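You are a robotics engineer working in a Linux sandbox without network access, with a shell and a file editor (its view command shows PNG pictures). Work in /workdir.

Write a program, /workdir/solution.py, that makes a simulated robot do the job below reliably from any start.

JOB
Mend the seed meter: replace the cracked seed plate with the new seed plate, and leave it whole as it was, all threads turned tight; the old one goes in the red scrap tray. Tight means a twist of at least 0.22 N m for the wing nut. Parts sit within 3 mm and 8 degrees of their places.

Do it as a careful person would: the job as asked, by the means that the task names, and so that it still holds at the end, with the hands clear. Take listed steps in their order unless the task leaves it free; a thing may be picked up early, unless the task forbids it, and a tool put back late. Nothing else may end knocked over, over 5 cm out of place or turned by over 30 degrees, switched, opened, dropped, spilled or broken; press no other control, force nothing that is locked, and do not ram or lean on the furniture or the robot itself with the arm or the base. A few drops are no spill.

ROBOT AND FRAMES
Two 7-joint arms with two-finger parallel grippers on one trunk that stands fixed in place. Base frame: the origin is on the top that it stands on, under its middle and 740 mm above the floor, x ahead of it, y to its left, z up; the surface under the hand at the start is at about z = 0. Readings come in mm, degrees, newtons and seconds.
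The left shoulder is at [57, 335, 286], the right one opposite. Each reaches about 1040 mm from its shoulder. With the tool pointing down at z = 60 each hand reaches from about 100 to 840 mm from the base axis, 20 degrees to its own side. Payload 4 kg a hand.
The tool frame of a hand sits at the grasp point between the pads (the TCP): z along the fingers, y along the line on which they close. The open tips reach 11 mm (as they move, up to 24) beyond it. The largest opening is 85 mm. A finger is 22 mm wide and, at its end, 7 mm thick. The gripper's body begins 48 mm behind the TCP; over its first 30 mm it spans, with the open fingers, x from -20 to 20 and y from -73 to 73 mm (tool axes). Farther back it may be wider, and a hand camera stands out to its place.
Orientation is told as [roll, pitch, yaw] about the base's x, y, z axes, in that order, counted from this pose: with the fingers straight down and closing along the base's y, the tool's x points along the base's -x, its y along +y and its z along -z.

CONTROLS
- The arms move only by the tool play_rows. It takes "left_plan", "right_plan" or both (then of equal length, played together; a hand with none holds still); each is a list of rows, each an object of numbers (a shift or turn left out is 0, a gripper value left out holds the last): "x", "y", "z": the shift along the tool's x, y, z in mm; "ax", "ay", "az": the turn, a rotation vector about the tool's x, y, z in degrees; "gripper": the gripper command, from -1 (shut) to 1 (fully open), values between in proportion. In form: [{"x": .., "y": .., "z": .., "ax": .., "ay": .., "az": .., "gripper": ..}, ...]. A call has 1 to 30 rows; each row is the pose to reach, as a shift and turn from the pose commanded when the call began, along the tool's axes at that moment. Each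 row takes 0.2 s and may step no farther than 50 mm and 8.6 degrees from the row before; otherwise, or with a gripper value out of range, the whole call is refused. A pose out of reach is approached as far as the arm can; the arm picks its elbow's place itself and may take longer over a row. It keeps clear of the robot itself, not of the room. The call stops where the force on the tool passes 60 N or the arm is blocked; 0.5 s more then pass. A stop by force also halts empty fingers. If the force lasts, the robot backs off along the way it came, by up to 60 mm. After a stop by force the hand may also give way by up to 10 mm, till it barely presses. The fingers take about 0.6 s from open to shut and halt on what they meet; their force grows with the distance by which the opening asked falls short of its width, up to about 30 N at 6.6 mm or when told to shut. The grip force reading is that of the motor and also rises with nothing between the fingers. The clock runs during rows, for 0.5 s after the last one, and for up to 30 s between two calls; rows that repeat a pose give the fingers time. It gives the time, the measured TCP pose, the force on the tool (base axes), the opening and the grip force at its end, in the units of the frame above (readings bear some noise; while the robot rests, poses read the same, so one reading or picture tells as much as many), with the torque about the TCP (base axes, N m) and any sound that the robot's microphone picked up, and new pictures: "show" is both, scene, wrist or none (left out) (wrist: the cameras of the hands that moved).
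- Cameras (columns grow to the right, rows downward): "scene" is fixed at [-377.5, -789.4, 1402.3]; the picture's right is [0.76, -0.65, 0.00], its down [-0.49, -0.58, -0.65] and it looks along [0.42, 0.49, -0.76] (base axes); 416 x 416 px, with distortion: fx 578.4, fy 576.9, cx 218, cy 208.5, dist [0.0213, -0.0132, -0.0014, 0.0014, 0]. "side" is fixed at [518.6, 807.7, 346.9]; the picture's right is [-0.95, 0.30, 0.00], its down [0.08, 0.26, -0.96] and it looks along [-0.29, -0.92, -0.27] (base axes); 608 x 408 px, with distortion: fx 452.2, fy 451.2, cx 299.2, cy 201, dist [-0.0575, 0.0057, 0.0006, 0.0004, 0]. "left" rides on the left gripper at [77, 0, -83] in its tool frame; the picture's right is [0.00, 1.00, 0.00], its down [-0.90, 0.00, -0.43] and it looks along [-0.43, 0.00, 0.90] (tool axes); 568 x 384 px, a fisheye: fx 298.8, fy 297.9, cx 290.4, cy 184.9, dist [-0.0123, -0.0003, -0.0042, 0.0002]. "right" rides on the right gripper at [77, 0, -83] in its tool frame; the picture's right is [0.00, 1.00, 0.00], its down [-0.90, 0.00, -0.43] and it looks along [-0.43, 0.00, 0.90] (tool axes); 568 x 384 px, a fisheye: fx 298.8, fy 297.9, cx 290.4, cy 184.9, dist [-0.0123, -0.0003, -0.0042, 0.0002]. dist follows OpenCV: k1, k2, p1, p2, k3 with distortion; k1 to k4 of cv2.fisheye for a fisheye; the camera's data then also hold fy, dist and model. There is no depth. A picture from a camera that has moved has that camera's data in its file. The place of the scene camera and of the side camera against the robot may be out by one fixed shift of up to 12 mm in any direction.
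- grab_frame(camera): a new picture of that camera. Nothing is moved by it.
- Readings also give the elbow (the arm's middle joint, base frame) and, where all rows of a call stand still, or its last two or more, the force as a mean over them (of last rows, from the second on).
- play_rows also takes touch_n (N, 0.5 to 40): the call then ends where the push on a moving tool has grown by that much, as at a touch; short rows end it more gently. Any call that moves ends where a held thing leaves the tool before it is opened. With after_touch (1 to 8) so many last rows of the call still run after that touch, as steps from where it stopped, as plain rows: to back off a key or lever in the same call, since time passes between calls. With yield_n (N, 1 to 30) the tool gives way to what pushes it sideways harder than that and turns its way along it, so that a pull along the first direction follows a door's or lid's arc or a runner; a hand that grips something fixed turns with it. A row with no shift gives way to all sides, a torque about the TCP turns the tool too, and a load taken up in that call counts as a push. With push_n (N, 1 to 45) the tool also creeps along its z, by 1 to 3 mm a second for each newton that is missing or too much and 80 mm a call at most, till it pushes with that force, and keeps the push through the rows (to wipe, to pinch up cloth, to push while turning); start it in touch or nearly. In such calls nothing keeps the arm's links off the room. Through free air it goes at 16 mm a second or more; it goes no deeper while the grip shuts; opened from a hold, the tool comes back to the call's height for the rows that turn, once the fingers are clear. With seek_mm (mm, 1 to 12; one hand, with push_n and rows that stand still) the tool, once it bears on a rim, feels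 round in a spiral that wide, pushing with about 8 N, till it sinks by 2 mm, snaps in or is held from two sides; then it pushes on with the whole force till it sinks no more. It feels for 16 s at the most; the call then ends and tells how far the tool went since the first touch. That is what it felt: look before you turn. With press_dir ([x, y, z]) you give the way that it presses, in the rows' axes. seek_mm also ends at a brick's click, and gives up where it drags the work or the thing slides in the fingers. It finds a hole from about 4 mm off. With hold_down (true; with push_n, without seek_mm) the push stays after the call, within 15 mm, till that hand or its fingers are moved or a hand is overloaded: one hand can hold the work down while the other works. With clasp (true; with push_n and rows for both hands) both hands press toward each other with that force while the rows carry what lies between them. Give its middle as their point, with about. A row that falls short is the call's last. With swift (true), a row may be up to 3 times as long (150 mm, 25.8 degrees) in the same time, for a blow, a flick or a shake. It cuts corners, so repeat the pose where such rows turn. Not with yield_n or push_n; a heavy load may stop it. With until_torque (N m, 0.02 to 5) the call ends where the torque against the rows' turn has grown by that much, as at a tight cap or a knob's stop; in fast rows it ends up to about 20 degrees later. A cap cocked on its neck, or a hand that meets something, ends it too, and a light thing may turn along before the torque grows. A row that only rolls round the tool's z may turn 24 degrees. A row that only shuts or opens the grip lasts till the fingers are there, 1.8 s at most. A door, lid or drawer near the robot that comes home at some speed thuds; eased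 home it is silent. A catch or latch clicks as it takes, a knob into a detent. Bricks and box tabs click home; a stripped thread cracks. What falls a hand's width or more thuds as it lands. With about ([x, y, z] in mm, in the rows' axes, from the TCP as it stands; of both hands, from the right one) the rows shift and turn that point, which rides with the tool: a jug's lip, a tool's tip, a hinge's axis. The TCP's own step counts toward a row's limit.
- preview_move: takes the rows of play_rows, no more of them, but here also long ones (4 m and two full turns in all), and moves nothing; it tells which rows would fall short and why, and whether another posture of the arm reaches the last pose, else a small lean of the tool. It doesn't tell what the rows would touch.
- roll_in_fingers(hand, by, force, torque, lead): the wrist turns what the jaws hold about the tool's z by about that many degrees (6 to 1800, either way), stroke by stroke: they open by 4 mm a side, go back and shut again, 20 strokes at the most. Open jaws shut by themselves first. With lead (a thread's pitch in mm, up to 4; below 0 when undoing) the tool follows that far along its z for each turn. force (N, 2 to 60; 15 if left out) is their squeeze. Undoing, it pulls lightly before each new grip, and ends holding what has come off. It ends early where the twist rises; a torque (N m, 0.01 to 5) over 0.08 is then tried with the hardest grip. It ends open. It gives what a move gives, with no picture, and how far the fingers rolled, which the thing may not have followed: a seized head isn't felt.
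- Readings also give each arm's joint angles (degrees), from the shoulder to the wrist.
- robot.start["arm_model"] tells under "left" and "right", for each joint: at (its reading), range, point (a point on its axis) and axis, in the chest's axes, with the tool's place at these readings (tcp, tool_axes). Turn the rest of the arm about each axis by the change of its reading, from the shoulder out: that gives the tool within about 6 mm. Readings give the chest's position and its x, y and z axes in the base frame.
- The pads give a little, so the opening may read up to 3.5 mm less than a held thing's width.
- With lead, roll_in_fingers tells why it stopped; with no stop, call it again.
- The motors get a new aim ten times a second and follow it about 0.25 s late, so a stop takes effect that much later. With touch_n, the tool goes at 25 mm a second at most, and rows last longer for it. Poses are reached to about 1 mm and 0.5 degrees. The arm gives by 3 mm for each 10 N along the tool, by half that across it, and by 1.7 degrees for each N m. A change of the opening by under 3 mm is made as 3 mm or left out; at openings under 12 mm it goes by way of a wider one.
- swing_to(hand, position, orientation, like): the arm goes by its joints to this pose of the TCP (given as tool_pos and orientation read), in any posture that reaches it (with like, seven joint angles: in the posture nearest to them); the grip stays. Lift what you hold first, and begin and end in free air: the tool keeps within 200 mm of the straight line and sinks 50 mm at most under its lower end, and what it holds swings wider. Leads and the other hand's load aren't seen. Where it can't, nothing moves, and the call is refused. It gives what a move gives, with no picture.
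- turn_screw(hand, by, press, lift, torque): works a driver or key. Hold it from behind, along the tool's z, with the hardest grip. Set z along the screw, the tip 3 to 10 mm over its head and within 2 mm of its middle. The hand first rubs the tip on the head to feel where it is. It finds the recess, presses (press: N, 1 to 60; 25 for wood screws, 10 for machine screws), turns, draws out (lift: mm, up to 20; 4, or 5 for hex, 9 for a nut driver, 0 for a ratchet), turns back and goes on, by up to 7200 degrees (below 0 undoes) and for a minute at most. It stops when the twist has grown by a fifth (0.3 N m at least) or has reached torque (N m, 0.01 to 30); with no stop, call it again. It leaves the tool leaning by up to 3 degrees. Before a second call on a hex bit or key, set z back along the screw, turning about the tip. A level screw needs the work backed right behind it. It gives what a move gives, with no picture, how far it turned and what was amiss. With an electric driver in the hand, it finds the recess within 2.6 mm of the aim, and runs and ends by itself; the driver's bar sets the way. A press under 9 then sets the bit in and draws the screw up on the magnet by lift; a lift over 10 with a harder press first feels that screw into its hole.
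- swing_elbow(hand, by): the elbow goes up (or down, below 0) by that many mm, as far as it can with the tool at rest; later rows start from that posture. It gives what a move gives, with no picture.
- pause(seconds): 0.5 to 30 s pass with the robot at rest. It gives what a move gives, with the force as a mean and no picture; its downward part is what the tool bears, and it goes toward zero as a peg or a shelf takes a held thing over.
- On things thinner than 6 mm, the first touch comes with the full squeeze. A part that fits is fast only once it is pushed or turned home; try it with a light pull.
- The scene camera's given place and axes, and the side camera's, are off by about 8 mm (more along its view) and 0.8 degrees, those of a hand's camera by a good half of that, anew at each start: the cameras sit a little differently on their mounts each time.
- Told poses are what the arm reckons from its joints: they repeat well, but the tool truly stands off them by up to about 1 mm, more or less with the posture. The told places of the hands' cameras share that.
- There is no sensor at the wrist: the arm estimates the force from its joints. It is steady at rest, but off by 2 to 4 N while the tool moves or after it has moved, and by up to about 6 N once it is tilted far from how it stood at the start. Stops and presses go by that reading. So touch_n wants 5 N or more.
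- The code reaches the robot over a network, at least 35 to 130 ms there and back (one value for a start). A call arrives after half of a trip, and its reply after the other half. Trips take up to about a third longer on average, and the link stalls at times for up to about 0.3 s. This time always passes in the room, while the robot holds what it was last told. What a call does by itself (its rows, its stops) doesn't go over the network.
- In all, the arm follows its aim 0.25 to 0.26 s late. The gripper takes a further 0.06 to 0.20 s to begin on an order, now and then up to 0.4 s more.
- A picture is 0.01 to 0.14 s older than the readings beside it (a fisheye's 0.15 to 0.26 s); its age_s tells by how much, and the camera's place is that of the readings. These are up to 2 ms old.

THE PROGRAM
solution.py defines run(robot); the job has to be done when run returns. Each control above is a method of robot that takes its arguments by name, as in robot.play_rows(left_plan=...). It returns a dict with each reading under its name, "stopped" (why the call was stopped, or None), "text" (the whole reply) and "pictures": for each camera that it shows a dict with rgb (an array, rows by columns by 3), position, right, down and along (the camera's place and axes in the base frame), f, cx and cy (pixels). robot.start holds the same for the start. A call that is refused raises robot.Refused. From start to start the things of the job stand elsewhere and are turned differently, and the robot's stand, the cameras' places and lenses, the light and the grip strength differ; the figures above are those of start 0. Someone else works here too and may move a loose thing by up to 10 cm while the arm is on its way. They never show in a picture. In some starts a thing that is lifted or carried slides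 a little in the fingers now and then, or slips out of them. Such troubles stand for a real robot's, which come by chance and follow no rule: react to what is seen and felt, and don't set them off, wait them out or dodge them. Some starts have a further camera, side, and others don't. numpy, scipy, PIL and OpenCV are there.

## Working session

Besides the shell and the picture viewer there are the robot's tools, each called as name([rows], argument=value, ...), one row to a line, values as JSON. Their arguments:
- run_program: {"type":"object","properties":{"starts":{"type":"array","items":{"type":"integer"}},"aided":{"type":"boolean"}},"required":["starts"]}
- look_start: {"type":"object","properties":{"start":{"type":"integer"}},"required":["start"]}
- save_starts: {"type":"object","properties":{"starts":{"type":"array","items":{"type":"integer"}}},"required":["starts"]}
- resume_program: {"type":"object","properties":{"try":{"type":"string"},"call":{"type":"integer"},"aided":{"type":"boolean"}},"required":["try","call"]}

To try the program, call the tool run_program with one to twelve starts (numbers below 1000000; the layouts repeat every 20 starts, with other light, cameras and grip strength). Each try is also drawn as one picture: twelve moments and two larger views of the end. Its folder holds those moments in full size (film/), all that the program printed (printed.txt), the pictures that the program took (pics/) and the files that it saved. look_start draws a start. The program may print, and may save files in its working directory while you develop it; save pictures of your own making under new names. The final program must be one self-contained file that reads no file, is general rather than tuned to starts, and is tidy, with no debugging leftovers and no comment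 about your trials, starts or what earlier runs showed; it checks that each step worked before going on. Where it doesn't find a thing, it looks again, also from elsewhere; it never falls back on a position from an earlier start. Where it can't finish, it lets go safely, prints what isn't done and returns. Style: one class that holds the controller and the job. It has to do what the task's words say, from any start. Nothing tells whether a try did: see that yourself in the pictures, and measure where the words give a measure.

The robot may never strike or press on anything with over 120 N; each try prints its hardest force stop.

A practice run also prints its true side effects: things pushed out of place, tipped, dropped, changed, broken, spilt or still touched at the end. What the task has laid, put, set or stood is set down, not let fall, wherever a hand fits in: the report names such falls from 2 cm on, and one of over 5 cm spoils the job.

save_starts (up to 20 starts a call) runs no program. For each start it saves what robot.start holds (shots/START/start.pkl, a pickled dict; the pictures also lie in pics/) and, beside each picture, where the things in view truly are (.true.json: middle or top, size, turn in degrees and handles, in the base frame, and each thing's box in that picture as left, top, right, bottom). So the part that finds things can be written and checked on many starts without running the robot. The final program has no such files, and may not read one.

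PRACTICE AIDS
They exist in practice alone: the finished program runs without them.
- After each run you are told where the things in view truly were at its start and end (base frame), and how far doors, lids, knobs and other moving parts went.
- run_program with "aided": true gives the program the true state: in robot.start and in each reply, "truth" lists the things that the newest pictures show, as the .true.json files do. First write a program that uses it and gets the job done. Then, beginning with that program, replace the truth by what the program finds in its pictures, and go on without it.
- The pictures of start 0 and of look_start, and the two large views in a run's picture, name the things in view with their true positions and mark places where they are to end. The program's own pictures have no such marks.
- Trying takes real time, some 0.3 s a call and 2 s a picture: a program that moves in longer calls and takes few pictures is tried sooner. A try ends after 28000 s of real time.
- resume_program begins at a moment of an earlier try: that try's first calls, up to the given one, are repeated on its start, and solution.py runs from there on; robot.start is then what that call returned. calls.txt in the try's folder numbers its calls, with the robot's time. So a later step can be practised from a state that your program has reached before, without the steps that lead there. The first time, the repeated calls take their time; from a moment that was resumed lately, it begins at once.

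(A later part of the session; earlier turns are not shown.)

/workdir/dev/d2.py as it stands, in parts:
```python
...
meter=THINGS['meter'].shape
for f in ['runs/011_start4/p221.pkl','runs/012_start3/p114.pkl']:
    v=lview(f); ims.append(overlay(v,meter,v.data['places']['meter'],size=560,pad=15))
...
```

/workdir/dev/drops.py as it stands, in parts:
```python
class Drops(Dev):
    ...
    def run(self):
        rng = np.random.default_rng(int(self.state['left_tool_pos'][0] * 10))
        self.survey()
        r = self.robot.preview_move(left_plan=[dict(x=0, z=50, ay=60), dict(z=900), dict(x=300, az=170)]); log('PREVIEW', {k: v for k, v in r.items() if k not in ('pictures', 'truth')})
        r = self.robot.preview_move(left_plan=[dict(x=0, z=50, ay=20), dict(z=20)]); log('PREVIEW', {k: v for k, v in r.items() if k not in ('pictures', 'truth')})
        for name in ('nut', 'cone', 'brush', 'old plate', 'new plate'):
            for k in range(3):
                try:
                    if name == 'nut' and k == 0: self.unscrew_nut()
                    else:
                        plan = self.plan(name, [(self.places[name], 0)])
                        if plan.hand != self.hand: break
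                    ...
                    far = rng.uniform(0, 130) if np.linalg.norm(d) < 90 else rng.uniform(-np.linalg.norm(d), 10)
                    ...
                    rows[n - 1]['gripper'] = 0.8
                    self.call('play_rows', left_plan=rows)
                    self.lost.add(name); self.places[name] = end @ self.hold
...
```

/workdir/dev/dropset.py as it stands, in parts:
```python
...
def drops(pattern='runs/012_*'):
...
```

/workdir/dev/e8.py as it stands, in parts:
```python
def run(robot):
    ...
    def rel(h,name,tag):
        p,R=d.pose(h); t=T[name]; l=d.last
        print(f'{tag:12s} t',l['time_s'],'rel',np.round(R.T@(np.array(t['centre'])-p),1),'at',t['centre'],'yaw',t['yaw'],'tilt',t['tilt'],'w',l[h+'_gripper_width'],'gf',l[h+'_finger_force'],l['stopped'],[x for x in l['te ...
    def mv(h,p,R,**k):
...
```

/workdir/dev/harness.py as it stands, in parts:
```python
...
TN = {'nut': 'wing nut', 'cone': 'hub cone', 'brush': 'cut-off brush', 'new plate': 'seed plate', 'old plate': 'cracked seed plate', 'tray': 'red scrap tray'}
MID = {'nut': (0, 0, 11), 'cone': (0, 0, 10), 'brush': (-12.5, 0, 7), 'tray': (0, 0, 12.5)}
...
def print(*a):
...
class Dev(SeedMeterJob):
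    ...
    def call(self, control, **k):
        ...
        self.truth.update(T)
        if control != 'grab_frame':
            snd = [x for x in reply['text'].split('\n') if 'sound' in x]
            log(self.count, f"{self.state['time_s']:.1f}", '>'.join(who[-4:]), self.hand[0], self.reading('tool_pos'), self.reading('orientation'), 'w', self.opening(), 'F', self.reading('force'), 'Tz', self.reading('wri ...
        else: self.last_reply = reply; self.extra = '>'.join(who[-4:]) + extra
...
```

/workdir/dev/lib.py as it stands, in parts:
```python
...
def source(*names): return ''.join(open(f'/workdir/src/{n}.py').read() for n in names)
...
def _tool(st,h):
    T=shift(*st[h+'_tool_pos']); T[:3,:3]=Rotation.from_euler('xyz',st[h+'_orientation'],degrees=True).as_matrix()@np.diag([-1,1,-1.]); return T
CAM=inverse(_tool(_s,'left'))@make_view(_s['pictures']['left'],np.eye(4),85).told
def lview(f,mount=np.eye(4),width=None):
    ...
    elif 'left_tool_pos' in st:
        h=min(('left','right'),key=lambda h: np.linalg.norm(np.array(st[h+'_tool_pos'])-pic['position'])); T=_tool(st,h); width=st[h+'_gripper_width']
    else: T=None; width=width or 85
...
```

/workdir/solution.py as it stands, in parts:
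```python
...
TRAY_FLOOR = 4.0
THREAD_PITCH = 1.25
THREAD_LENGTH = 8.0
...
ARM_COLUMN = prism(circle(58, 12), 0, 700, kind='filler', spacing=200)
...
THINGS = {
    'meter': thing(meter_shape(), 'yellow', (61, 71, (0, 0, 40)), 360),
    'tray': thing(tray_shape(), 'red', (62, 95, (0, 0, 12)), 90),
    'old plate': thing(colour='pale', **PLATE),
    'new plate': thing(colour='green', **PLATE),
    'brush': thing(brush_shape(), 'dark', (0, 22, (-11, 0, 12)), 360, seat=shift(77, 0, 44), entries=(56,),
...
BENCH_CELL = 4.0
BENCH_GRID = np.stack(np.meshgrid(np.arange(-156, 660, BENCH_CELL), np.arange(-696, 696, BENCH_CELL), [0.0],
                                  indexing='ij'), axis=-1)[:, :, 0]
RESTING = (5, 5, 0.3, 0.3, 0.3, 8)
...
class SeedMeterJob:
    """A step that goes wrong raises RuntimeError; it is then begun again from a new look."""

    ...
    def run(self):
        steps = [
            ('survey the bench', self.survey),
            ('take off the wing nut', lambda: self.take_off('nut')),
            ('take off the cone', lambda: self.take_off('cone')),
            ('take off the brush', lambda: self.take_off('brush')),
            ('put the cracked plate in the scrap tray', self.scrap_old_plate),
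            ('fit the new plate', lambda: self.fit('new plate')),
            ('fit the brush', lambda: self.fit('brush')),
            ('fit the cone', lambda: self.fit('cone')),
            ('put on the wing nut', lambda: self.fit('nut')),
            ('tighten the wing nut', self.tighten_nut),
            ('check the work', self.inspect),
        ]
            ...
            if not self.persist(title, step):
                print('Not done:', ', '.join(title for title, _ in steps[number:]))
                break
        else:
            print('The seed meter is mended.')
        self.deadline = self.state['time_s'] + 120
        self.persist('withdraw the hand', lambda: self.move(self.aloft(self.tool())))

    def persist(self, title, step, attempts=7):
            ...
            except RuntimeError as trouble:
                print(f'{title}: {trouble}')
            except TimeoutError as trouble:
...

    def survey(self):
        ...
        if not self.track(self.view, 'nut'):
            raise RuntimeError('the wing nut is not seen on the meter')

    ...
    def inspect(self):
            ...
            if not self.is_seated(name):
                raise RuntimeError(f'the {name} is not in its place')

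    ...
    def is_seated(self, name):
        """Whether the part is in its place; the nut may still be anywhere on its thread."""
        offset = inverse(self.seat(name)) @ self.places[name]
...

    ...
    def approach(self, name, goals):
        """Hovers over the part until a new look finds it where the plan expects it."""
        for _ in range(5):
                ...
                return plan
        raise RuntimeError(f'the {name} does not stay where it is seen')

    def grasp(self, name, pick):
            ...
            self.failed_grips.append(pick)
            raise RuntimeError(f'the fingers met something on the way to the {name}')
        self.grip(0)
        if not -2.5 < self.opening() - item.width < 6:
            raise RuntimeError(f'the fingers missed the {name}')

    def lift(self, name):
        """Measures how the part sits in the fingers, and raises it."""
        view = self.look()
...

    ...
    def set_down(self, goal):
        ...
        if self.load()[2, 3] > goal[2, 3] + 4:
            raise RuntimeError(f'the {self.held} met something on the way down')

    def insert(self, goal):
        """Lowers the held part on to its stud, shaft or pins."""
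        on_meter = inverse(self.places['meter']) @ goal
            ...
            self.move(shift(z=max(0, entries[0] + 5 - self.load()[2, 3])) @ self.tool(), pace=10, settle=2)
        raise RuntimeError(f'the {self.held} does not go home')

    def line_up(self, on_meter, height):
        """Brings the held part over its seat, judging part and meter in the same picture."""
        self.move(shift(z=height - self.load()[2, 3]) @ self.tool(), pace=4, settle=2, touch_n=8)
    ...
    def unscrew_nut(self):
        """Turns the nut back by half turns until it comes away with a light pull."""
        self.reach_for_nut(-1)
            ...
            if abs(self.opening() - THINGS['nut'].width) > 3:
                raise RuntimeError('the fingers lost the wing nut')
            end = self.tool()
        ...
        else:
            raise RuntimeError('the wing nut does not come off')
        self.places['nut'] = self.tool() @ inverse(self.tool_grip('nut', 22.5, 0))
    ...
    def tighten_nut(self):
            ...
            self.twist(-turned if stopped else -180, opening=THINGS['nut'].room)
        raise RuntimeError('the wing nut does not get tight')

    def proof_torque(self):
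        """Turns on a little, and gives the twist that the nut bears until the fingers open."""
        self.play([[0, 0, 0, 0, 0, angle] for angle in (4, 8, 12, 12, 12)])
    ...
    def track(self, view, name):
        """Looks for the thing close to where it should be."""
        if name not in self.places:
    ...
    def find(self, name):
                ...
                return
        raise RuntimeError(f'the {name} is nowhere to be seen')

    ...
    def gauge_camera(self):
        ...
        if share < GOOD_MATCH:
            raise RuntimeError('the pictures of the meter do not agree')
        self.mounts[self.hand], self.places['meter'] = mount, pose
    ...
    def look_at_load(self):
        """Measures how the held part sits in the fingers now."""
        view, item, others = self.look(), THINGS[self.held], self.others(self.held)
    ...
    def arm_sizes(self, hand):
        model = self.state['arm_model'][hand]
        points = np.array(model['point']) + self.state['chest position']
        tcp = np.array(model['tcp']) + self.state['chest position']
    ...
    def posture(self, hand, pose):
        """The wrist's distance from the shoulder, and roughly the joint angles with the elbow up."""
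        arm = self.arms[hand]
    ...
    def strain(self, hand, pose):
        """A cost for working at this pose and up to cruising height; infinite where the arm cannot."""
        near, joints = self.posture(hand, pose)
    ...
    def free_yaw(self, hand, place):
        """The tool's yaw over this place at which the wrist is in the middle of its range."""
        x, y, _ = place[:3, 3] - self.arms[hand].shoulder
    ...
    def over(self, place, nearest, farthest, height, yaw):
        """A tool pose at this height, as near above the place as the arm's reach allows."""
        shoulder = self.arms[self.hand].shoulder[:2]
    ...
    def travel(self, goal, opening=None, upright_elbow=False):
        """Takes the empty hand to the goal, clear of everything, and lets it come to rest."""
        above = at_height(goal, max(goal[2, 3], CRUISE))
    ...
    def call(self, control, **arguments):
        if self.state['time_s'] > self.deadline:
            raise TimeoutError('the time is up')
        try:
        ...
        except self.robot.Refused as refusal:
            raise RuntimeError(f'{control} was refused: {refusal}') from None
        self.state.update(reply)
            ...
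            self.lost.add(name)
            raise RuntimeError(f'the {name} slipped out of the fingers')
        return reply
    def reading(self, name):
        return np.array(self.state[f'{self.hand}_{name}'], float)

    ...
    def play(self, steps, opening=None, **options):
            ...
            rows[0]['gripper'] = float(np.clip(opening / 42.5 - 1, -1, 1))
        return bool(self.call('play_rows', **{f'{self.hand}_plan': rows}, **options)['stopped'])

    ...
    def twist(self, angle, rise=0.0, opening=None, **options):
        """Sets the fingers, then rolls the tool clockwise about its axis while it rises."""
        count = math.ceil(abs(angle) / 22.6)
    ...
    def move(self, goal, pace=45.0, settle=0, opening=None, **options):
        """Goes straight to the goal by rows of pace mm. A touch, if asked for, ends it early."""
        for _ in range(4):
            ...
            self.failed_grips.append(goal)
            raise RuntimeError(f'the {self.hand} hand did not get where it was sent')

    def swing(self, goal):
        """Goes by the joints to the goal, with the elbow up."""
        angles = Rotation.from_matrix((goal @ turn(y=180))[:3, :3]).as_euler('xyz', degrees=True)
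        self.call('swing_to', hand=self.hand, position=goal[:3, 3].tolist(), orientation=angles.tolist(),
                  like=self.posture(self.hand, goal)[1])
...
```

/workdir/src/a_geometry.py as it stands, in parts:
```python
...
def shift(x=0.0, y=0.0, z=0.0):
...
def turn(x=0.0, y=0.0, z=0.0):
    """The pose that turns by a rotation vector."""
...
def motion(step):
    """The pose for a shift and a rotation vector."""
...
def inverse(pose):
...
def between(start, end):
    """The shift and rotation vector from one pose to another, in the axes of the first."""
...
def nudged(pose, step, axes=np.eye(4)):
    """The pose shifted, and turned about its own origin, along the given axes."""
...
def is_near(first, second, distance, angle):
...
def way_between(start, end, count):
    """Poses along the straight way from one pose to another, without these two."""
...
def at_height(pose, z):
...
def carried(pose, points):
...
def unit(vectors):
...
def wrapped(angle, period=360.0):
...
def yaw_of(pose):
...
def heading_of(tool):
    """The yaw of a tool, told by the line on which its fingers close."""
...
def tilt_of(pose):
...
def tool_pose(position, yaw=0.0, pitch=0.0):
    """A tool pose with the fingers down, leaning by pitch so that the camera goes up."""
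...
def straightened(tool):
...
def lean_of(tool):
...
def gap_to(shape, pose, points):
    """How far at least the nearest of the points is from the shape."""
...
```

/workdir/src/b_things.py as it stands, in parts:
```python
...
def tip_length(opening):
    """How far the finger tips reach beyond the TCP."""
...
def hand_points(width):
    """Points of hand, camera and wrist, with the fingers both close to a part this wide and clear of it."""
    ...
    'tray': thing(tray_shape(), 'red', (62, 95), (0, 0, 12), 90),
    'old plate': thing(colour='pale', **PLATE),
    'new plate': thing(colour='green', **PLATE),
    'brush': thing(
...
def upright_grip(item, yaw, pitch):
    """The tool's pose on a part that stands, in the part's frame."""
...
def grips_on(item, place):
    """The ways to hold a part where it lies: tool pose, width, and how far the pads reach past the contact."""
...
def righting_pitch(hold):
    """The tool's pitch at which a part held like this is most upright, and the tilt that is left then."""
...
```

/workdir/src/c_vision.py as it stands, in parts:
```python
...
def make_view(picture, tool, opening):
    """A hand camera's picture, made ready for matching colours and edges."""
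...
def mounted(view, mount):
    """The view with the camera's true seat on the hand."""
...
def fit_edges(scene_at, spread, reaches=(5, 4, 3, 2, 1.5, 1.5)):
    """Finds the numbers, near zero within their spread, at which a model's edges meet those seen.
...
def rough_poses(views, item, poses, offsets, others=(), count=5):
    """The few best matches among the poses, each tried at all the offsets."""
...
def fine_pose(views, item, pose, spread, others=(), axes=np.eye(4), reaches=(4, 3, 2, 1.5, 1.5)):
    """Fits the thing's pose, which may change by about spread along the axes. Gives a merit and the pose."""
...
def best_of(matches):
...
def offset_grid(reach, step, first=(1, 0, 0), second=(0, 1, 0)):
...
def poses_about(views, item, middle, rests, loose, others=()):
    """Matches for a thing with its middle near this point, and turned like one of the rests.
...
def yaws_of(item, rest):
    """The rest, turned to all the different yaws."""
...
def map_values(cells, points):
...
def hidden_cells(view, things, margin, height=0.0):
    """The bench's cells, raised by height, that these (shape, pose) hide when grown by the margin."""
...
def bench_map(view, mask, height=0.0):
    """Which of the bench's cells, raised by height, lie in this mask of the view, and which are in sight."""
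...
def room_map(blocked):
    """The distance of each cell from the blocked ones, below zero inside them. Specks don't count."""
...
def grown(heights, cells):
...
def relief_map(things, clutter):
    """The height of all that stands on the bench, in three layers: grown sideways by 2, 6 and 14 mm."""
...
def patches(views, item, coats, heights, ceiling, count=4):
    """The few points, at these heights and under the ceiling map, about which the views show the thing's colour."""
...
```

```bash
cd /workdir; cat > src/d_job.py <<'E'
# ---------------------------------------------------------------- the controller and the job

CRUISE = 170.0          # TCP height at which an empty hand passes over the meter
HIGH = 390.0            # TCP height above everything on the bench
CARRY = 102.0           # height of a carried part's underside
LOOK = 45.0             # how far above a grip the hand takes its last look
STEEP = 45.0            # a lean of the tool that is only taken up and given up from the straight pose
NUT_ROOM = 54.0         # the opening at which the fingers turn freely round the wing nut
STOP_TORQUE = 0.35      # ends a tightening stroke, N m
PROOF_TORQUE = 0.42     # the nut has to bear this, N m
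GOOD_MATCH = 0.55
FAIR_MATCH = 0.4        # is enough for a part that is seen in its seat
TIME_LIMIT = 2400.0


class SeedMeterJob:
    """A step that goes wrong raises RuntimeError; it is then begun again from a new look."""

    def __init__(self, robot):
        self.robot = robot
        self.state = dict(robot.start)
        self.deadline = self.state['time_s'] + TIME_LIMIT
        self.arms = {hand: self.arm_sizes(hand) for hand in ('left', 'right')}
        self.hand = 'left'
        self.mounts = {}        # each hand camera's true seat, once measured
        self.view = None
        self.places = {}        # where the things were last seen
        self.lost = set()       # parts that may no longer be there
        self.fallen = set()     # parts that slipped and have not been set down since
        self.held = None
        self.hold = None        # the held part's pose in the tool frame
        self.width = None       # and the opening that it should keep
        self.failed_poses = []
        self.bare = np.zeros(BENCH_GRID.shape[:2], bool)
        self.clutter = room_map(self.bare)      # distance from what is not part of the job
        self.relief = None
        self.spots = []

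    # ------------------------------------------------------------ the job

    def run(self):
        steps = [
            ('survey the bench', self.survey),
            ('take off the wing nut', lambda: self.take_off('nut')),
            ('take off the cone', lambda: self.take_off('cone')),
            ('take off the brush', lambda: self.take_off('brush')),
            ('put the cracked plate in the scrap tray', self.scrap_old_plate),
            ('fit the new plate', lambda: self.fit('new plate')),
            ('fit the brush', lambda: self.fit('brush')),
            ('fit the cone', lambda: self.fit('cone')),
            ('put on and tighten the wing nut', self.tighten_nut),
            ('check the work', self.inspect),
        ]
        for number, (title, step) in enumerate(steps):
            if not self.persist(title, step):
                print('Not done:', ', '.join(title for title, _ in steps[number:]))
                break
        else:
            print('The seed meter is mended.')
        self.deadline = self.state['time_s'] + 120
        self.persist('withdraw the hand', self.withdraw)

    def persist(self, title, step, attempts=8):
        for attempt in range(attempts):
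            try:
                if attempt > 0:
                    self.free_hand()
                step()
                return True
            except RuntimeError as trouble:
                print(f'{title}: {trouble}')
            except TimeoutError as trouble:
                print(f'{title}: {trouble}')
                break
        return False

    def survey(self):
        """Clears the view, finds the meter, the tray and the new plate, and charts the bench."""
        self.places, self.mounts = {}, {}
        for self.hand in ('right', 'left'):
            self.move(at_height(self.tool(), max(HIGH, self.tool()[2, 3])) @ shift(x=20), opening=85)
            if self.hand == 'right':
                self.swing(self.parked())
        overview = self.discover('meter')
        views = self.gauge_camera()
        for name in ('old plate', 'brush', 'cone', 'nut'):
            self.places[name] = self.seat(name)
        if not self.track(views, 'nut'):
            raise RuntimeError('the wing nut is not seen on the meter')
        views.insert(0, mounted(overview, self.mounts[self.hand]))
        for name in ('tray', 'new plate'):
            views.append(self.discover(name, views[:1]))
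        self.chart(views)

    def take_off(self, name):
        self.bring(name, self.parking_goals, self.is_aside)

    def scrap_old_plate(self):
        if not self.track([self.view], 'tray'):
            self.discover('tray')
        self.bring('old plate', self.tray_goals, self.is_in_tray)

    def fit(self, name):
        self.bring(name, self.seat_goals, self.is_seated)

    def inspect(self):
        """Looks the meter and the tray over, and puts right what is loose."""
        views = self.look_round(self.places['meter'])
        for name in PARTS:
            if not self.track(views, name):
                self.lost.add(name)
        self.fit('brush')
        if 'old plate' in self.lost or not self.is_in_tray('old plate'):
            self.scrap_old_plate()
        for name in ('new plate', 'cone', 'nut'):
            if name in self.lost:
                self.find(name)
            if not self.is_seated(name):
                raise RuntimeError(f'the {name} is not in its place')

    def withdraw(self):
        if self.held:
            self.move(shift(z=-min(self.load_points()[:, 2]) - 2) @ self.tool(), pace=4, touch_n=6)
            self.release()
        self.free_hand()
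        self.move(self.aloft(self.tool()))

    # ------------------------------------------------------------ where things belong

    def seat(self, name):
        return self.places['meter'] @ THINGS[name].seat

    def is_seated(self, name, pose=None):
        """Whether the part is in its place; the nut may still be anywhere on its thread."""
        offset = inverse(self.seat(name)) @ (self.places[name] if pose is None else pose)
        highest = THREAD_LENGTH + 3 if name == 'nut' else 2.5
        turned = 0 if name in ('nut', 'cone') else wrapped(yaw_of(offset), THINGS[name].symmetry)
        return (np.hypot(*offset[:2, 3]) < 2.5 and -3 < offset[2, 3] < highest
                and tilt_of(offset) < 6 and abs(turned) < 8)

    def is_aside(self, name):
        return self.places[name][2, 3] < 2.5 and tilt_of(self.places[name]) < 8

    def is_in_tray(self, name):
        offset = inverse(self.places['tray']) @ self.places[name]
        return (name not in self.fallen and abs(offset[:2, 3]).max() < 25
                and offset[2, 3] < TRAY_FLOOR + 4 and tilt_of(offset) < 6)

    def seat_goals(self, name, hold):
        """Goals for a part that is held like this are (tool pose, cost, how to put it there)."""
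        step = 30 if name in ('nut', 'cone') else THINGS[name].symmetry
        return [(self.seat(name) @ turn(z=yaw) @ inverse(hold), lean_of(hold), self.insert)
                for yaw in range(0, 360, step) if lean_of(hold) < 32]

    def tray_goals(self, name, hold):
        return [(self.places['tray'] @ shift(x, y, TRAY_FLOOR) @ turn(z=yaw) @ inverse(hold),
                 lean_of(hold) + math.hypot(x, y), self.lay_in_tray)
                for x, y, yaw in itertools.product((-10, 0, 10), (-10, 0, 10), range(0, 360, 30))
                if lean_of(hold) < 32]

    def parking_goals(self, name, hold, width):
        """Free spots of the bench, with the tool leaning so that the part comes as near upright as it can."""
        upright, askew = righting_pitch(hold)
        steepest, goals = np.clip(upright, -40, 80), []
        for pitch in steepest - np.sign(steepest) * np.arange(0, 32 if abs(steepest) > 30 else 1, 8):
            tool = tool_pose((0, 0, 0), 0, pitch)
            part = carried(tool @ hold, THINGS[name].shape.points)
            height = max(-part[:, 2].min(), 1 - carried(tool, hand_points(width))[:, 2].min())
            tool = shift(*-part[:, :2].mean(axis=0), height) @ tool
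            cost = 1.5 * (abs(upright - pitch) + askew) + 8 * (height + part[:, 2].min()) + abs(pitch) / 4
            goals += [(spot @ turn(z=yaw) @ tool, cost + extra, self.set_down)
                      for spot, extra in self.spots for yaw in range(0, 360, 30)]
        return goals

    def free_spots(self, name):
        """Bare spots near the meter with room round the part, as (pose, cost)."""
        bare, in_sight = bench_map(self.view, self.view.masks['bench'])
        newly_covered = in_sight & ~bare & ~hidden_cells(self.view, self.others(None), 10)
        room = room_map(~self.bare | newly_covered | (self.relief[::2, ::2, 0] > 0))[::3, ::3].ravel()
        cells = BENCH_GRID[::3, ::3].reshape(-1, 3)
        needed = np.linalg.norm(THINGS[name].shape.points - THINGS[name].middle, axis=1).max() + 8
        costs = (np.linalg.norm(cells - self.places['meter'][:3, 3], axis=1) / 10
                 + np.maximum(0, needed + 40 - room) / 2 + np.where(room < needed, np.inf, 0))
        spots = []
        while len(spots) < 12 and np.isfinite(costs.min()):
            best = cells[costs.argmin()]
            spots.append((shift(*best), costs.min()))
            costs[np.linalg.norm(cells - best, axis=1) < 50] = np.inf
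        return [(spot, cost - spots[0][1]) for spot, cost in spots]

    # ------------------------------------------------------------ moving a part

    def bring(self, name, goals, arrived):
        """Takes the part to one of its goals, by way of the bench if it has to be righted, until it is seen there."""
        for _ in range(5):
            if name in self.lost:
                self.find(name)
            if arrived(name):
                return
            if name == 'nut' and self.is_seated(name):
                self.unscrew_nut()
            else:
                plan = self.approach(name, goals)
                self.grasp(name, plan.pick, plan.width)
                self.lift(name)
            self.put_down(goals)
        raise RuntimeError(f'the {name} does not get to its place')

    def approach(self, name, goals):
        """Hovers over the part until a new look finds it where the plan expects it."""
        for _ in range(5):
            before, plan = self.places[name], self.plan(name, goals)
            self.use(plan.hand)
            self.travel(shift(z=LOOK) @ plan.pick, plan.width + FINGER_ROOM)
            if not self.track([self.look()], name):
                self.find(name)
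            elif is_near(before, self.places[name], 8, 10):
                if plan.width == THINGS[name].width and tilt_of(before) < 5:
                    plan.pick = self.places[name] @ inverse(before) @ plan.pick
                else:
                    middles = [carried(pose, THINGS[name].middle) for pose in (before, self.places[name])]
                    plan.pick = shift(*(middles[1] - middles[0])[:2]) @ plan.pick
                return plan
        raise RuntimeError(f'the {name} does not stay where it is seen')

    def grasp(self, name, pick, width):
        self.lost.add(name)
        self.move(shift(z=LOOK - 15) @ pick)
        self.move(pick, pace=5, settle=1, touch_n=8)
        if math.dist(self.tool()[:3, 3], pick[:3, 3]) > 2.5:
            self.failed_poses.append(pick)
            raise RuntimeError(f'the fingers met something on the way to the {name}')
        self.grip(0)
        self.width = self.opening()
        if not -5 < self.width - width < 6:
            self.failed_poses.append(pick)
            raise RuntimeError(f'the fingers missed the {name}')

    def lift(self, name):
        """Measures how the part sits in the fingers, and raises it."""
        view = self.look()
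        merit, pose = fine_pose([view], THINGS[name], self.places[name], (2, 2, 0.5, 1, 1, 5), self.others(name))
        self.held, self.hold = name, inverse(view.tool) @ (pose if merit > GOOD_MATCH else self.places[name])
        self.move(self.raised(self.tool()), pace=15, settle=1)

    def raised(self, tool):
        """The tool pose, lifted as far as needed for its load to pass over the meter."""
        lowest = carried(tool @ self.hold, THINGS[self.held].shape.points)[:, 2].min()
        return shift(z=max(0, CARRY - lowest)) @ tool

    def put_down(self, goals):
        """Carries the held part to the best of its goals, leaves it there and looks at it."""
        name = self.held
        self.look_at_load()
        goal = self.reachable_goal(goals)
        if lean_of(goal.tool) > STEEP:
            self.move(self.raised(straightened(goal.tool)), pace=25)
        self.move(self.raised(goal.tool), pace=25, settle=2)
        goal.put(goal.tool)
        self.release()
        self.fallen.discard(name)
        if tilt_of(self.places[name]) < 30:
            self.track([self.look()], name)

    def set_down(self, tool):
        self.move(shift(z=18) @ tool, pace=15)
        self.move(shift(z=-5) @ tool, pace=3, touch_n=6)
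        if self.tool()[2, 3] > tool[2, 3] + 8:
            self.failed_poses.append(tool)
            raise RuntimeError(f'the {self.held} met something on the way down')

    def lay_in_tray(self, tool):
        before, view = self.places['tray'], self.look()
        if not (self.track([view], 'tray') or self.locate([view], 'tray')):
            raise RuntimeError('the tray is not where it was')
        tool = shift(*(self.places['tray'] - before)[:2, 3]) @ tool
        self.move(at_height(tool, self.tool()[2, 3]), pace=25)
        self.set_down(tool)

    def insert(self, tool):
        """Lowers the held part on to its stud, shaft or pins."""
        on_meter = inverse(self.places['meter']) @ tool @ self.hold
        home = self.seat(self.held)[2, 3] + (THREAD_LENGTH if self.held == 'nut' else 0)
        entries = THINGS[self.held].entries
        for attempt in range(4):
            for entry in entries:
                self.line_up(on_meter, entry + 4)
            self.move(shift(z=home - 2 - self.load()[2, 3]) @ self.tool(), pace=4, touch_n=7)
            if attempt > 0 and self.load()[2, 3] > home + 2.5:
                down = self.tool()[:3, :3].T @ [0, 0, -1]
                self.play([np.zeros(6)] * 2, push_n=9, seek_mm=3, press_dir=down.round(4).tolist())
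            if self.load()[2, 3] < home + 2.5:
                return
            entries = entries[-1:]
            self.move(shift(z=max(0, entries[0] + 5 - self.load()[2, 3])) @ self.tool(), pace=10, settle=2)
        raise RuntimeError(f'the {self.held} does not go home')

    def line_up(self, on_meter, height):
        """Brings the held part over its seat, judging part and meter in the same picture."""
        self.move(shift(z=height - self.load()[2, 3]) @ self.tool(), pace=4, settle=2, touch_n=8)
        for _ in range(4):
            self.look_at_load()
            self.track_meter(self.view)
            goal = at_height(self.places['meter'] @ on_meter, height)
            if self.held in ('nut', 'cone'):
                goal = goal @ turn(z=yaw_of(inverse(goal) @ self.load()))
            error = between(goal, self.load())
            if np.hypot(*error[:2]) < 0.4 and np.linalg.norm(error[3:]) < 1:
                return
            self.move(goal @ inverse(self.hold), pace=5, settle=2)

    def release(self):
        self.places[self.held] = self.load()
        self.held = None
        self.grip(self.width + FINGER_ROOM)
        self.move(shift(z=LOOK + 15) @ self.tool(), pace=20, settle=2)

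    def free_hand(self):
        """After a trouble: parks what the hand still holds, and lifts the hand clear."""
        if self.held:
            self.move(self.raised(self.tool()), pace=15, settle=2)
            if lean_of(self.tool()) > STEEP:
                self.move(self.raised(straightened(self.tool())), settle=2)
            self.put_down(None)
        elif self.tool()[2, 3] < CRUISE - 5 and self.reading('finger_force') > 2:
            self.grip(self.opening() + 14)
        self.rise()

    # ------------------------------------------------------------ the wing nut

    def reach_for_nut(self, way):
        """Puts the fingers round the nut on the stud, to turn it clockwise (way 1) or back (way -1)."""
        seat = self.seat('nut')
        self.use(min(self.arms, key=lambda hand: 5 * (hand != self.hand) + self.strain(
            hand, tool_pose(seat[:3, 3] + [0, 0, 60], self.free_yaw(hand, seat)))))
        self.travel(self.lookout(seat, CRUISE), NUT_ROOM)
        self.track_meter(self.look())
        if not self.track([self.view], 'nut'):
            self.find('nut')
        if not self.is_seated('nut'):
            raise RuntimeError('the wing nut is not on the stud')
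        nut, item = self.places['nut'], THINGS['nut']
        position = np.r_[self.places['meter'][:2, 3], nut[2, 3] + item.floor + tip_length(item.width)]
        middle = self.free_yaw(self.hand, nut)
        middle += wrapped(yaw_of(nut) - 22.5 * way + 90 - middle, 180)
        self.travel(at_height(tool_pose(position, middle), CRUISE), NUT_ROOM, upright_elbow=True)
        self.twist(-90 * way)
        pick = tool_pose(position, middle + 90 * way)
        self.move(shift(z=LOOK - 15) @ pick, settle=1)
        self.grasp('nut', pick, item.width)

    def turn_nut(self, angle, rise, **options):
        """One stroke with the fingers shut. Tells whether it was stopped."""
        stopped = self.twist(angle, rise, opening=0, **options)
        if not -3 < self.opening() - THINGS['nut'].width < 5:
            raise RuntimeError('the fingers lost the wing nut')
        self.places['nut'] = self.tool() @ inverse(upright_grip(THINGS['nut'], math.copysign(22.5, -angle), 0))
        return stopped

    def unscrew_nut(self):
        """Turns the nut back by half turns until it comes away with a light pull."""
        self.reach_for_nut(-1)
        for stroke in range(1, 25):
            height = self.tool()[2, 3]
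            self.turn_nut(-180, THREAD_PITCH / 2 + 2)
            end, slack = self.tool(), 2.0
            if end[2, 3] - height > 1.9 or stroke * THREAD_PITCH / 2 > THREAD_LENGTH:
                self.move(shift(z=10) @ end, pace=2, touch_n=8)
                if self.tool()[2, 3] - end[2, 3] > 4.5:
                    self.places['nut'] = self.tool() @ inverse(end) @ self.places['nut']
                    self.lift('nut')
                    return
                self.move(at_height(self.tool(), height + THREAD_PITCH / 2), settle=1)
                self.grip(NUT_ROOM)
                slack = self.tool()[2, 3] - height - THREAD_PITCH / 2
            self.twist(180, -slack, opening=NUT_ROOM)
        raise RuntimeError('the wing nut does not come off')

    def tighten_nut(self):
        """Puts the nut on and turns it by half turns until it bears the proof torque."""
        self.fit('nut')
        self.reach_for_nut(1)
        depth = max(0.0, self.places['nut'][2, 3] - self.seat('nut')[2, 3]) + 0.5
        for _ in range(20):
            sink = min(depth, THREAD_PITCH / 2)
            depth -= sink
            start, turned = heading_of(self.tool()), 0.0
            for _ in range(8):
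                stopped = self.turn_nut(180 - turned, -sink, until_torque=STOP_TORQUE)
                if stopped and self.proof_torque() > PROOF_TORQUE:
                    self.check_nut_is_down(depth)
                    return
                turned, sink = (start - heading_of(self.tool()) + 60) % 360 - 60, 0.0
                if turned > 165:
                    break
            self.twist(-turned if stopped else -180, opening=NUT_ROOM)
        raise RuntimeError('the wing nut does not get tight')

    def proof_torque(self):
        """Turns on a little, and gives the twist that the nut bears until the fingers open."""
        self.play([[0, 0, 0, 0, 0, angle] for angle in (4, 8, 12, 12, 12)])
        bearing = self.reading('wrist_torque')[2]
        self.grip(NUT_ROOM)
        return bearing - self.reading('wrist_torque')[2]

    def check_nut_is_down(self, depth):
        """A nut that got tight early, and is seen to stand high, is taken off to be put on afresh."""
        self.move(at_height(self.tool(), CRUISE), pace=20, settle=2)
        if not self.track([self.look()], 'nut') or depth > 3:
            self.find('nut')
        if depth > 3 and self.places['nut'][2, 3] > self.seat('nut')[2, 3] + 3:
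            self.take_off('nut')
            raise RuntimeError('the wing nut bound before it was down')

    # ------------------------------------------------------------ choosing a grip and a goal

    def plan(self, name, goals):
        """The hand and the grip that give the easiest reach and the most room, here and at the goal."""
        self.map_room(name)
        place, options = self.places[name], []
        for pick, width, cover in grips_on(THINGS[name], place):
            lift = max(0.0, self.overlaps(pick, width)[0] + 0.5)
            if lift > cover + 2.5:
                continue
            pick = shift(z=lift) @ pick
            hold = inverse(pick) @ place
            upright, askew = righting_pitch(hold)
            cost = (6 * max(0.0, lift + 4 - cover) + lean_of(pick) / 2 + self.crowding(pick, width)
                    + abs(wrapped(heading_of(pick) - heading_of(self.tool()))) / 30
                    + (20 if cover > 4 else 0))
            least = 1.5 * (abs(upright - np.clip(upright, -40, 80)) + askew)
            options += [SimpleNamespace(hand=hand, pick=pick, width=width, hold=hold, least=least,
                                        cost=cost + self.strain(hand, pick) + 25 * (hand != self.hand))
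                        for hand in self.arms]
        best, lowest = None, np.inf
        for option in sorted(options, key=lambda option: option.cost + option.least)[:60]:
            if option.cost + option.least < lowest:
                cost = option.cost + self.best_goal(name, goals, option, lowest - option.cost).cost
                if cost < lowest:
                    best, lowest = option, cost
        if best is None:
            self.lost.add(name)
            raise RuntimeError(f'no way is seen to take the {name}')
        return best

    def best_goal(self, name, goals, grip, limit=np.inf):
        """The easiest goal for a part in this grip; failing those, a spot on the bench."""
        offers = [] if goals in (None, self.parking_goals) else goals(name, grip.hold)
        detour = 200 if goals not in (None, self.parking_goals) else 0
        if detour < limit:
            offers += [(tool, cost + detour, put)
                       for tool, cost, put in self.parking_goals(name, grip.hold, grip.width)]
        best = SimpleNamespace(cost=limit, tool=None, put=None)
        for tool, cost, put in sorted(offers, key=lambda offer: offer[1]):
            if cost >= best.cost:
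                break
            cost += self.carry_cost(grip.hand, grip.pick, tool)
            if cost < best.cost:
                lifted = [at_height(pose, max(pose[2, 3], CARRY + 24)) for pose in (grip.pick, tool)]
                cost += self.crowding(tool, grip.width) + max(
                    self.crowding(pose, grip.width) for pose in way_between(*lifted, 3)) / 4
            if cost < best.cost:
                best = SimpleNamespace(cost=cost, tool=tool, put=put)
        return best

    def reachable_goal(self, goals):
        """The best goal for the held part; a steep one only if the arm says that it can follow."""
        self.map_room(self.held)
        grip = SimpleNamespace(hand=self.hand, pick=self.tool(), hold=self.hold, width=round(self.width))
        for _ in range(12):
            goal = self.best_goal(self.held, goals, grip)
            if goal.tool is None:
                break
            if lean_of(goal.tool) <= STEEP or self.is_in_reach(
                    [self.raised(straightened(goal.tool)), self.raised(goal.tool), goal.tool]):
                return goal
            self.failed_poses += [goal.tool] * 3
        raise RuntimeError(f'no place is seen for the {self.held}')

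    def carry_cost(self, hand, start, end):
        turned = abs(wrapped(heading_of(end) - heading_of(start)))
        if turned > 130 or abs(self.posture(hand, end)[1][6] - self.posture(hand, start)[1][6]) > 130:
            return np.inf
        on_the_way = self.strain(hand, at_height(straightened(end), CRUISE)) if lean_of(end) > STEEP else 0
        return self.strain(hand, end) + on_the_way + turned / 8

    def map_room(self, name=None):
        """Maps what is in the hand's way, other than this part, and where the part could be parked."""
        things = [(THINGS[other].shape, pose) for other, pose in self.places.items() if other != name]
        things += [(TRUNK, shift()), *[(ARM_COLUMN, shift(*arm.shoulder[:2])) for arm in self.arms.values()]]
        self.relief = relief_map(things, self.clutter)
        self.spots = self.free_spots(name) if name else []

    def overlaps(self, tool, width):
        """How deep the hand would be in each layer of the relief."""
        points = carried(tool, hand_points(width))
        return (map_values(self.relief, points) - points[:, 2:]).max(axis=0)

    def crowding(self, tool, width):
        """A cost for how near the hand comes to other things, and for having failed at this pose before."""
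        touching, close, near = self.overlaps(tool, width).clip(0, 6)
        failures = sum(is_near(at_height(tool, 0), at_height(failed, 0), 12, 12) for failed in self.failed_poses)
        return 100 * touching + 2.5 * close + 1.5 * near + 40 * failures

    # ------------------------------------------------------------ seeing

    def look(self):
        picture = self.call('grab_frame', camera=self.hand)['pictures'][self.hand]
        self.view = mounted(make_view(picture, self.tool(), self.opening()), self.mounts.get(self.hand, np.eye(4)))
        return self.view

    def look_round(self, place, height=210):
        """Three views from above the place, with the camera on different sides."""
        self.travel(self.lookout(place, height), 85, upright_elbow=True)
        views = []
        for roll in (-115, 230, -115):
            self.twist(roll, settle=2)
            views.append(self.look())
        return views

    def wide_views(self):
        arm = self.arms[self.hand]
        for azimuth in (45, 5, 80, -30):
            self.travel(shift(*arm.shoulder[:2]) @ turn(z=arm.sense * azimuth)
                        @ tool_pose((360, 0, 450), -45 * arm.sense, 20), 85)
            yield self.look()

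    def known(self, name):
        """The other things whose places are trusted."""
        return {other: self.load() if other == self.held else pose for other, pose in self.places.items()
                if other != name and (other not in self.lost or other == self.held)}

    def others(self, name):
        return [(THINGS[other].shape, pose) for other, pose in self.known(name).items()]

    def chart(self, views):
        """Maps the bare bench, and what stands on it besides the things of the job."""
        covered = np.zeros_like(self.bare)
        for view in views:
            bare, in_sight = bench_map(view, view.masks['bench'])
            self.bare |= bare
            covered |= in_sight & ~hidden_cells(view, self.others(None), 14)
        self.clutter = room_map(covered & ~self.bare)

    def note(self, name, match):
        merit, pose = match
        if merit < FAIR_MATCH or (merit < GOOD_MATCH and not (name in PARTS and self.is_seated(name, pose))):
            return False
        self.places[name] = pose
        self.lost.discard(name)
        return True

    def track(self, views, name):
        """Looks for the thing close to where it should be."""
        item, guess, others = THINGS[name], self.places[name], self.others(name)
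        match = best_of(fine_pose(views, item, guess @ turn(z=twin), (3, 3, 1.5, 1.5, 1.5, 5), others)
                        for twin in item.twins)
        if match[0] < 0.8:
            merit, pose = best_of(poses_about(views, item, carried(guess, item.middle), yaws_of(item, guess),
                                              False, others))
            match = best_of([match, (merit - 0.05, pose)])
        return self.note(name, match)

    def sightings(self, views, name, loose):
        """Points about which the views show the thing's colour: on the bench or, if loose, on anything."""
        item = THINGS[name]
        coats = [(carried(pose, shape.points), colour) for other, pose in self.known(name).items()
                 for shape, colour in THINGS[other].coats]
        ceiling = np.where(self.clutter > 0, item.middle[2], -1)
        if not loose:
            return patches(views, item, coats, item.middle[2:], ceiling)
        self.map_room()
        tops = grown(self.relief[::2, ::2, 0] * (self.clutter > 5), int(item.patch[1] / BENCH_CELL))
        return patches(views, item, coats, range(8, 100, 8), np.where(ceiling > 0, tops + 28, -1))

    def locate(self, views, name):
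        """Looks for the thing in all of the pictures. One picture will only do for a thing that stands on the bench."""
        item, others, loose = THINGS[name], self.others(name), len(views) > 1
        rests = yaws_of(item, shift()) + (item.tipped if loose else [])
        middles = self.sightings(views, name, loose)
        if loose:
            middles.append(carried(self.seat(name), item.middle))
        matches = []
        for middle in middles:
            for merit, pose in poses_about(views, item, middle, rests, loose, others):
                points = carried(pose, item.shape.points)
                gap = min([points[:, 2].min()] + [gap_to(shape, place, points) for shape, place in others])
                matches.append((merit * (0.5 if gap < -3 else 0.8 if gap > 4 else 1), pose))
            if best_of(matches)[0] > 0.8:
                break
        return self.note(name, best_of(matches))

    def discover(self, name, views=()):
        """Finds a thing that stands on the bench, in these views or from high above. Gives the view that showed it."""
        for view in itertools.chain(views, self.wide_views()):
            if self.locate([view], name):
                return view
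        raise RuntimeError(f'the {name} is nowhere to be seen')

    def find(self, name):
        """Finds a part however it lies: from above its last place, and then from wherever its colour shows."""
        self.lost.add(name)
        sighted = (shift(*middle) for view in self.wide_views() for middle in self.sightings([view], name, False)[:2])
        for place in itertools.chain([self.places[name]], sighted):
            if self.search(name, place):
                if math.dist(self.places[name][:2, 3], self.tool()[:2, 3]) < 110 or self.search(name, self.places[name]):
                    return
        raise RuntimeError(f'the {name} is nowhere to be seen')

    def search(self, name, place):
        """Looks round the place for the part, and for the parked ones that it may have knocked."""
        views = self.look_round(place)
        near = [other for other in self.known(name) if other in PARTS and self.is_aside(other)
                and math.dist(self.places[other][:2, 3], self.tool()[:2, 3]) < 170]
        knocked = [other for other in near if not self.track(views, other)]
        self.lost.update([name, *knocked])
        found = self.locate(views, name)
        for other in knocked:
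            self.locate(views, other)
        return found

    def track_meter(self, view):
        merit, pose = fine_pose([view], THINGS['meter'], self.places['meter'], (1.5, 1.5, 0.5, 0.02, 0.02, 0.3),
                                self.others('meter'))
        if merit > FAIR_MATCH:
            self.places['meter'] = pose

    def gauge_camera(self):
        """Measures the camera's seat on the hand, and the meter's place, from three sides. Gives these views."""
        meter, first, fits = self.places['meter'], not self.mounts, []
        views = self.look_round(meter, CRUISE)

        def scene(numbers):
            pose = shift(*numbers[6:8]) @ start @ turn(z=numbers[8])
            parts = [(THINGS[name].shape, pose @ THINGS[name].seat) for name in ('old plate', 'brush', 'cone')]
            parts = parts if first else self.others('meter')
            return [(mounted(view, motion(numbers[:6])), THINGS['meter'].shape, pose, parts) for view in views]

        for yaw in range(0, 360, 90 if first else 360):
            start = shift(*meter[:2, 3]) @ turn(z=yaw_of(meter) + yaw)
            numbers, share = fit_edges(scene, (4, 4, 6, 0.5, 0.5, 0.5, 10, 10, 3), (14, 10, 7, 5, 3, 2, 1.5, 1.5))
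            view, _, pose, _ = scene(numbers)[-1]
            brush = fine_pose([view], THINGS['brush'], pose @ THINGS['brush'].seat, RESTING)[0] if first else 0
            fits.append((share + brush, share, motion(numbers[:6]), pose))
        _, share, mount, pose = best_of(fits)
        if share < GOOD_MATCH:
            raise RuntimeError('the pictures of the meter do not agree')
        self.mounts[self.hand], self.places['meter'] = mount, pose
        self.view = mounted(self.view, mount)
        return [mounted(view, mount) for view in views]

    def look_at_load(self):
        """Measures how the held part sits in the fingers now."""
        view, item, others = self.look(), THINGS[self.held], self.others(self.held)
        guess = self.load()
        merit, pose = fine_pose([view], item, guess, (0.3, 0.3, 0.3, 0.3, 0.5, 0.5), others, view.tool, (2, 1.5, 1.5))
        if merit < 0.8 or not is_near(guess, pose, 0.4, 1):
            leaning = [nudged(guess, (0, 0, 0, 0, angle, 0), view.tool) for angle in range(-30, 31, 5)]
            slides = offset_grid(14, 2, view.tool[:3, 0], view.tool[:3, 2])
            merit, pose = best_of(fine_pose([view], item, start, (3, 1, 3, 1.5, 5, 3), others, view.tool)
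                                  for start in [pose, *rough_poses([view], item, leaning, slides, others, 8)])
        if merit > 0.5:
            self.hold = inverse(view.tool) @ pose

    def load(self):
        return self.tool() @ self.hold

    def load_points(self):
        return carried(self.load(), THINGS[self.held].shape.points)

    # ------------------------------------------------------------ the arms

    def arm_sizes(self, hand):
        model = self.state['arm_model'][hand]
        points = np.array(model['point']) + self.state['chest position']
        tcp = np.array(model['tcp']) + self.state['chest position']
        upper, fore, wrist = np.linalg.norm(np.diff([points[1], points[3], points[5], tcp], axis=0), axis=1)
        return SimpleNamespace(shoulder=np.r_[points[0, :2], points[1, 2]], upper=upper, fore=fore, wrist=wrist,
                               sense=float(np.sign(model['axis'][0][2])))

    def posture(self, hand, pose):
        """The wrist's distance from the shoulder, and roughly the joint angles with the elbow up."""
        arm = self.arms[hand]
        x, y, z = pose[:3, 3] - arm.wrist * pose[:3, 2] - arm.shoulder
        distance, azimuth = math.hypot(x, y, z), math.atan2(y, x)
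        span = min(max(distance, 200), arm.upper + arm.fore - 1)
        bend = math.acos((span ** 2 - arm.upper ** 2 - arm.fore ** 2) / (2 * arm.upper * arm.fore))
        lean = math.acos(z / distance) - math.acos((arm.upper ** 2 + span ** 2 - arm.fore ** 2) / (2 * arm.upper * span))
        outward = pose[0, 2] * math.cos(azimuth) + pose[1, 2] * math.sin(azimuth)
        flex = math.acos(min(1.0, outward * math.sin(lean + bend) + pose[2, 2] * math.cos(lean + bend)))
        roll = math.radians(wrapped(heading_of(pose) - math.degrees(azimuth) - 180))
        return distance, [math.degrees(angle) for angle in (arm.sense * azimuth, lean, 0, bend, 0, flex, arm.sense * roll)]

    def strain(self, hand, pose):
        """A cost for working at this pose and up to cruising height; infinite where the arm cannot."""
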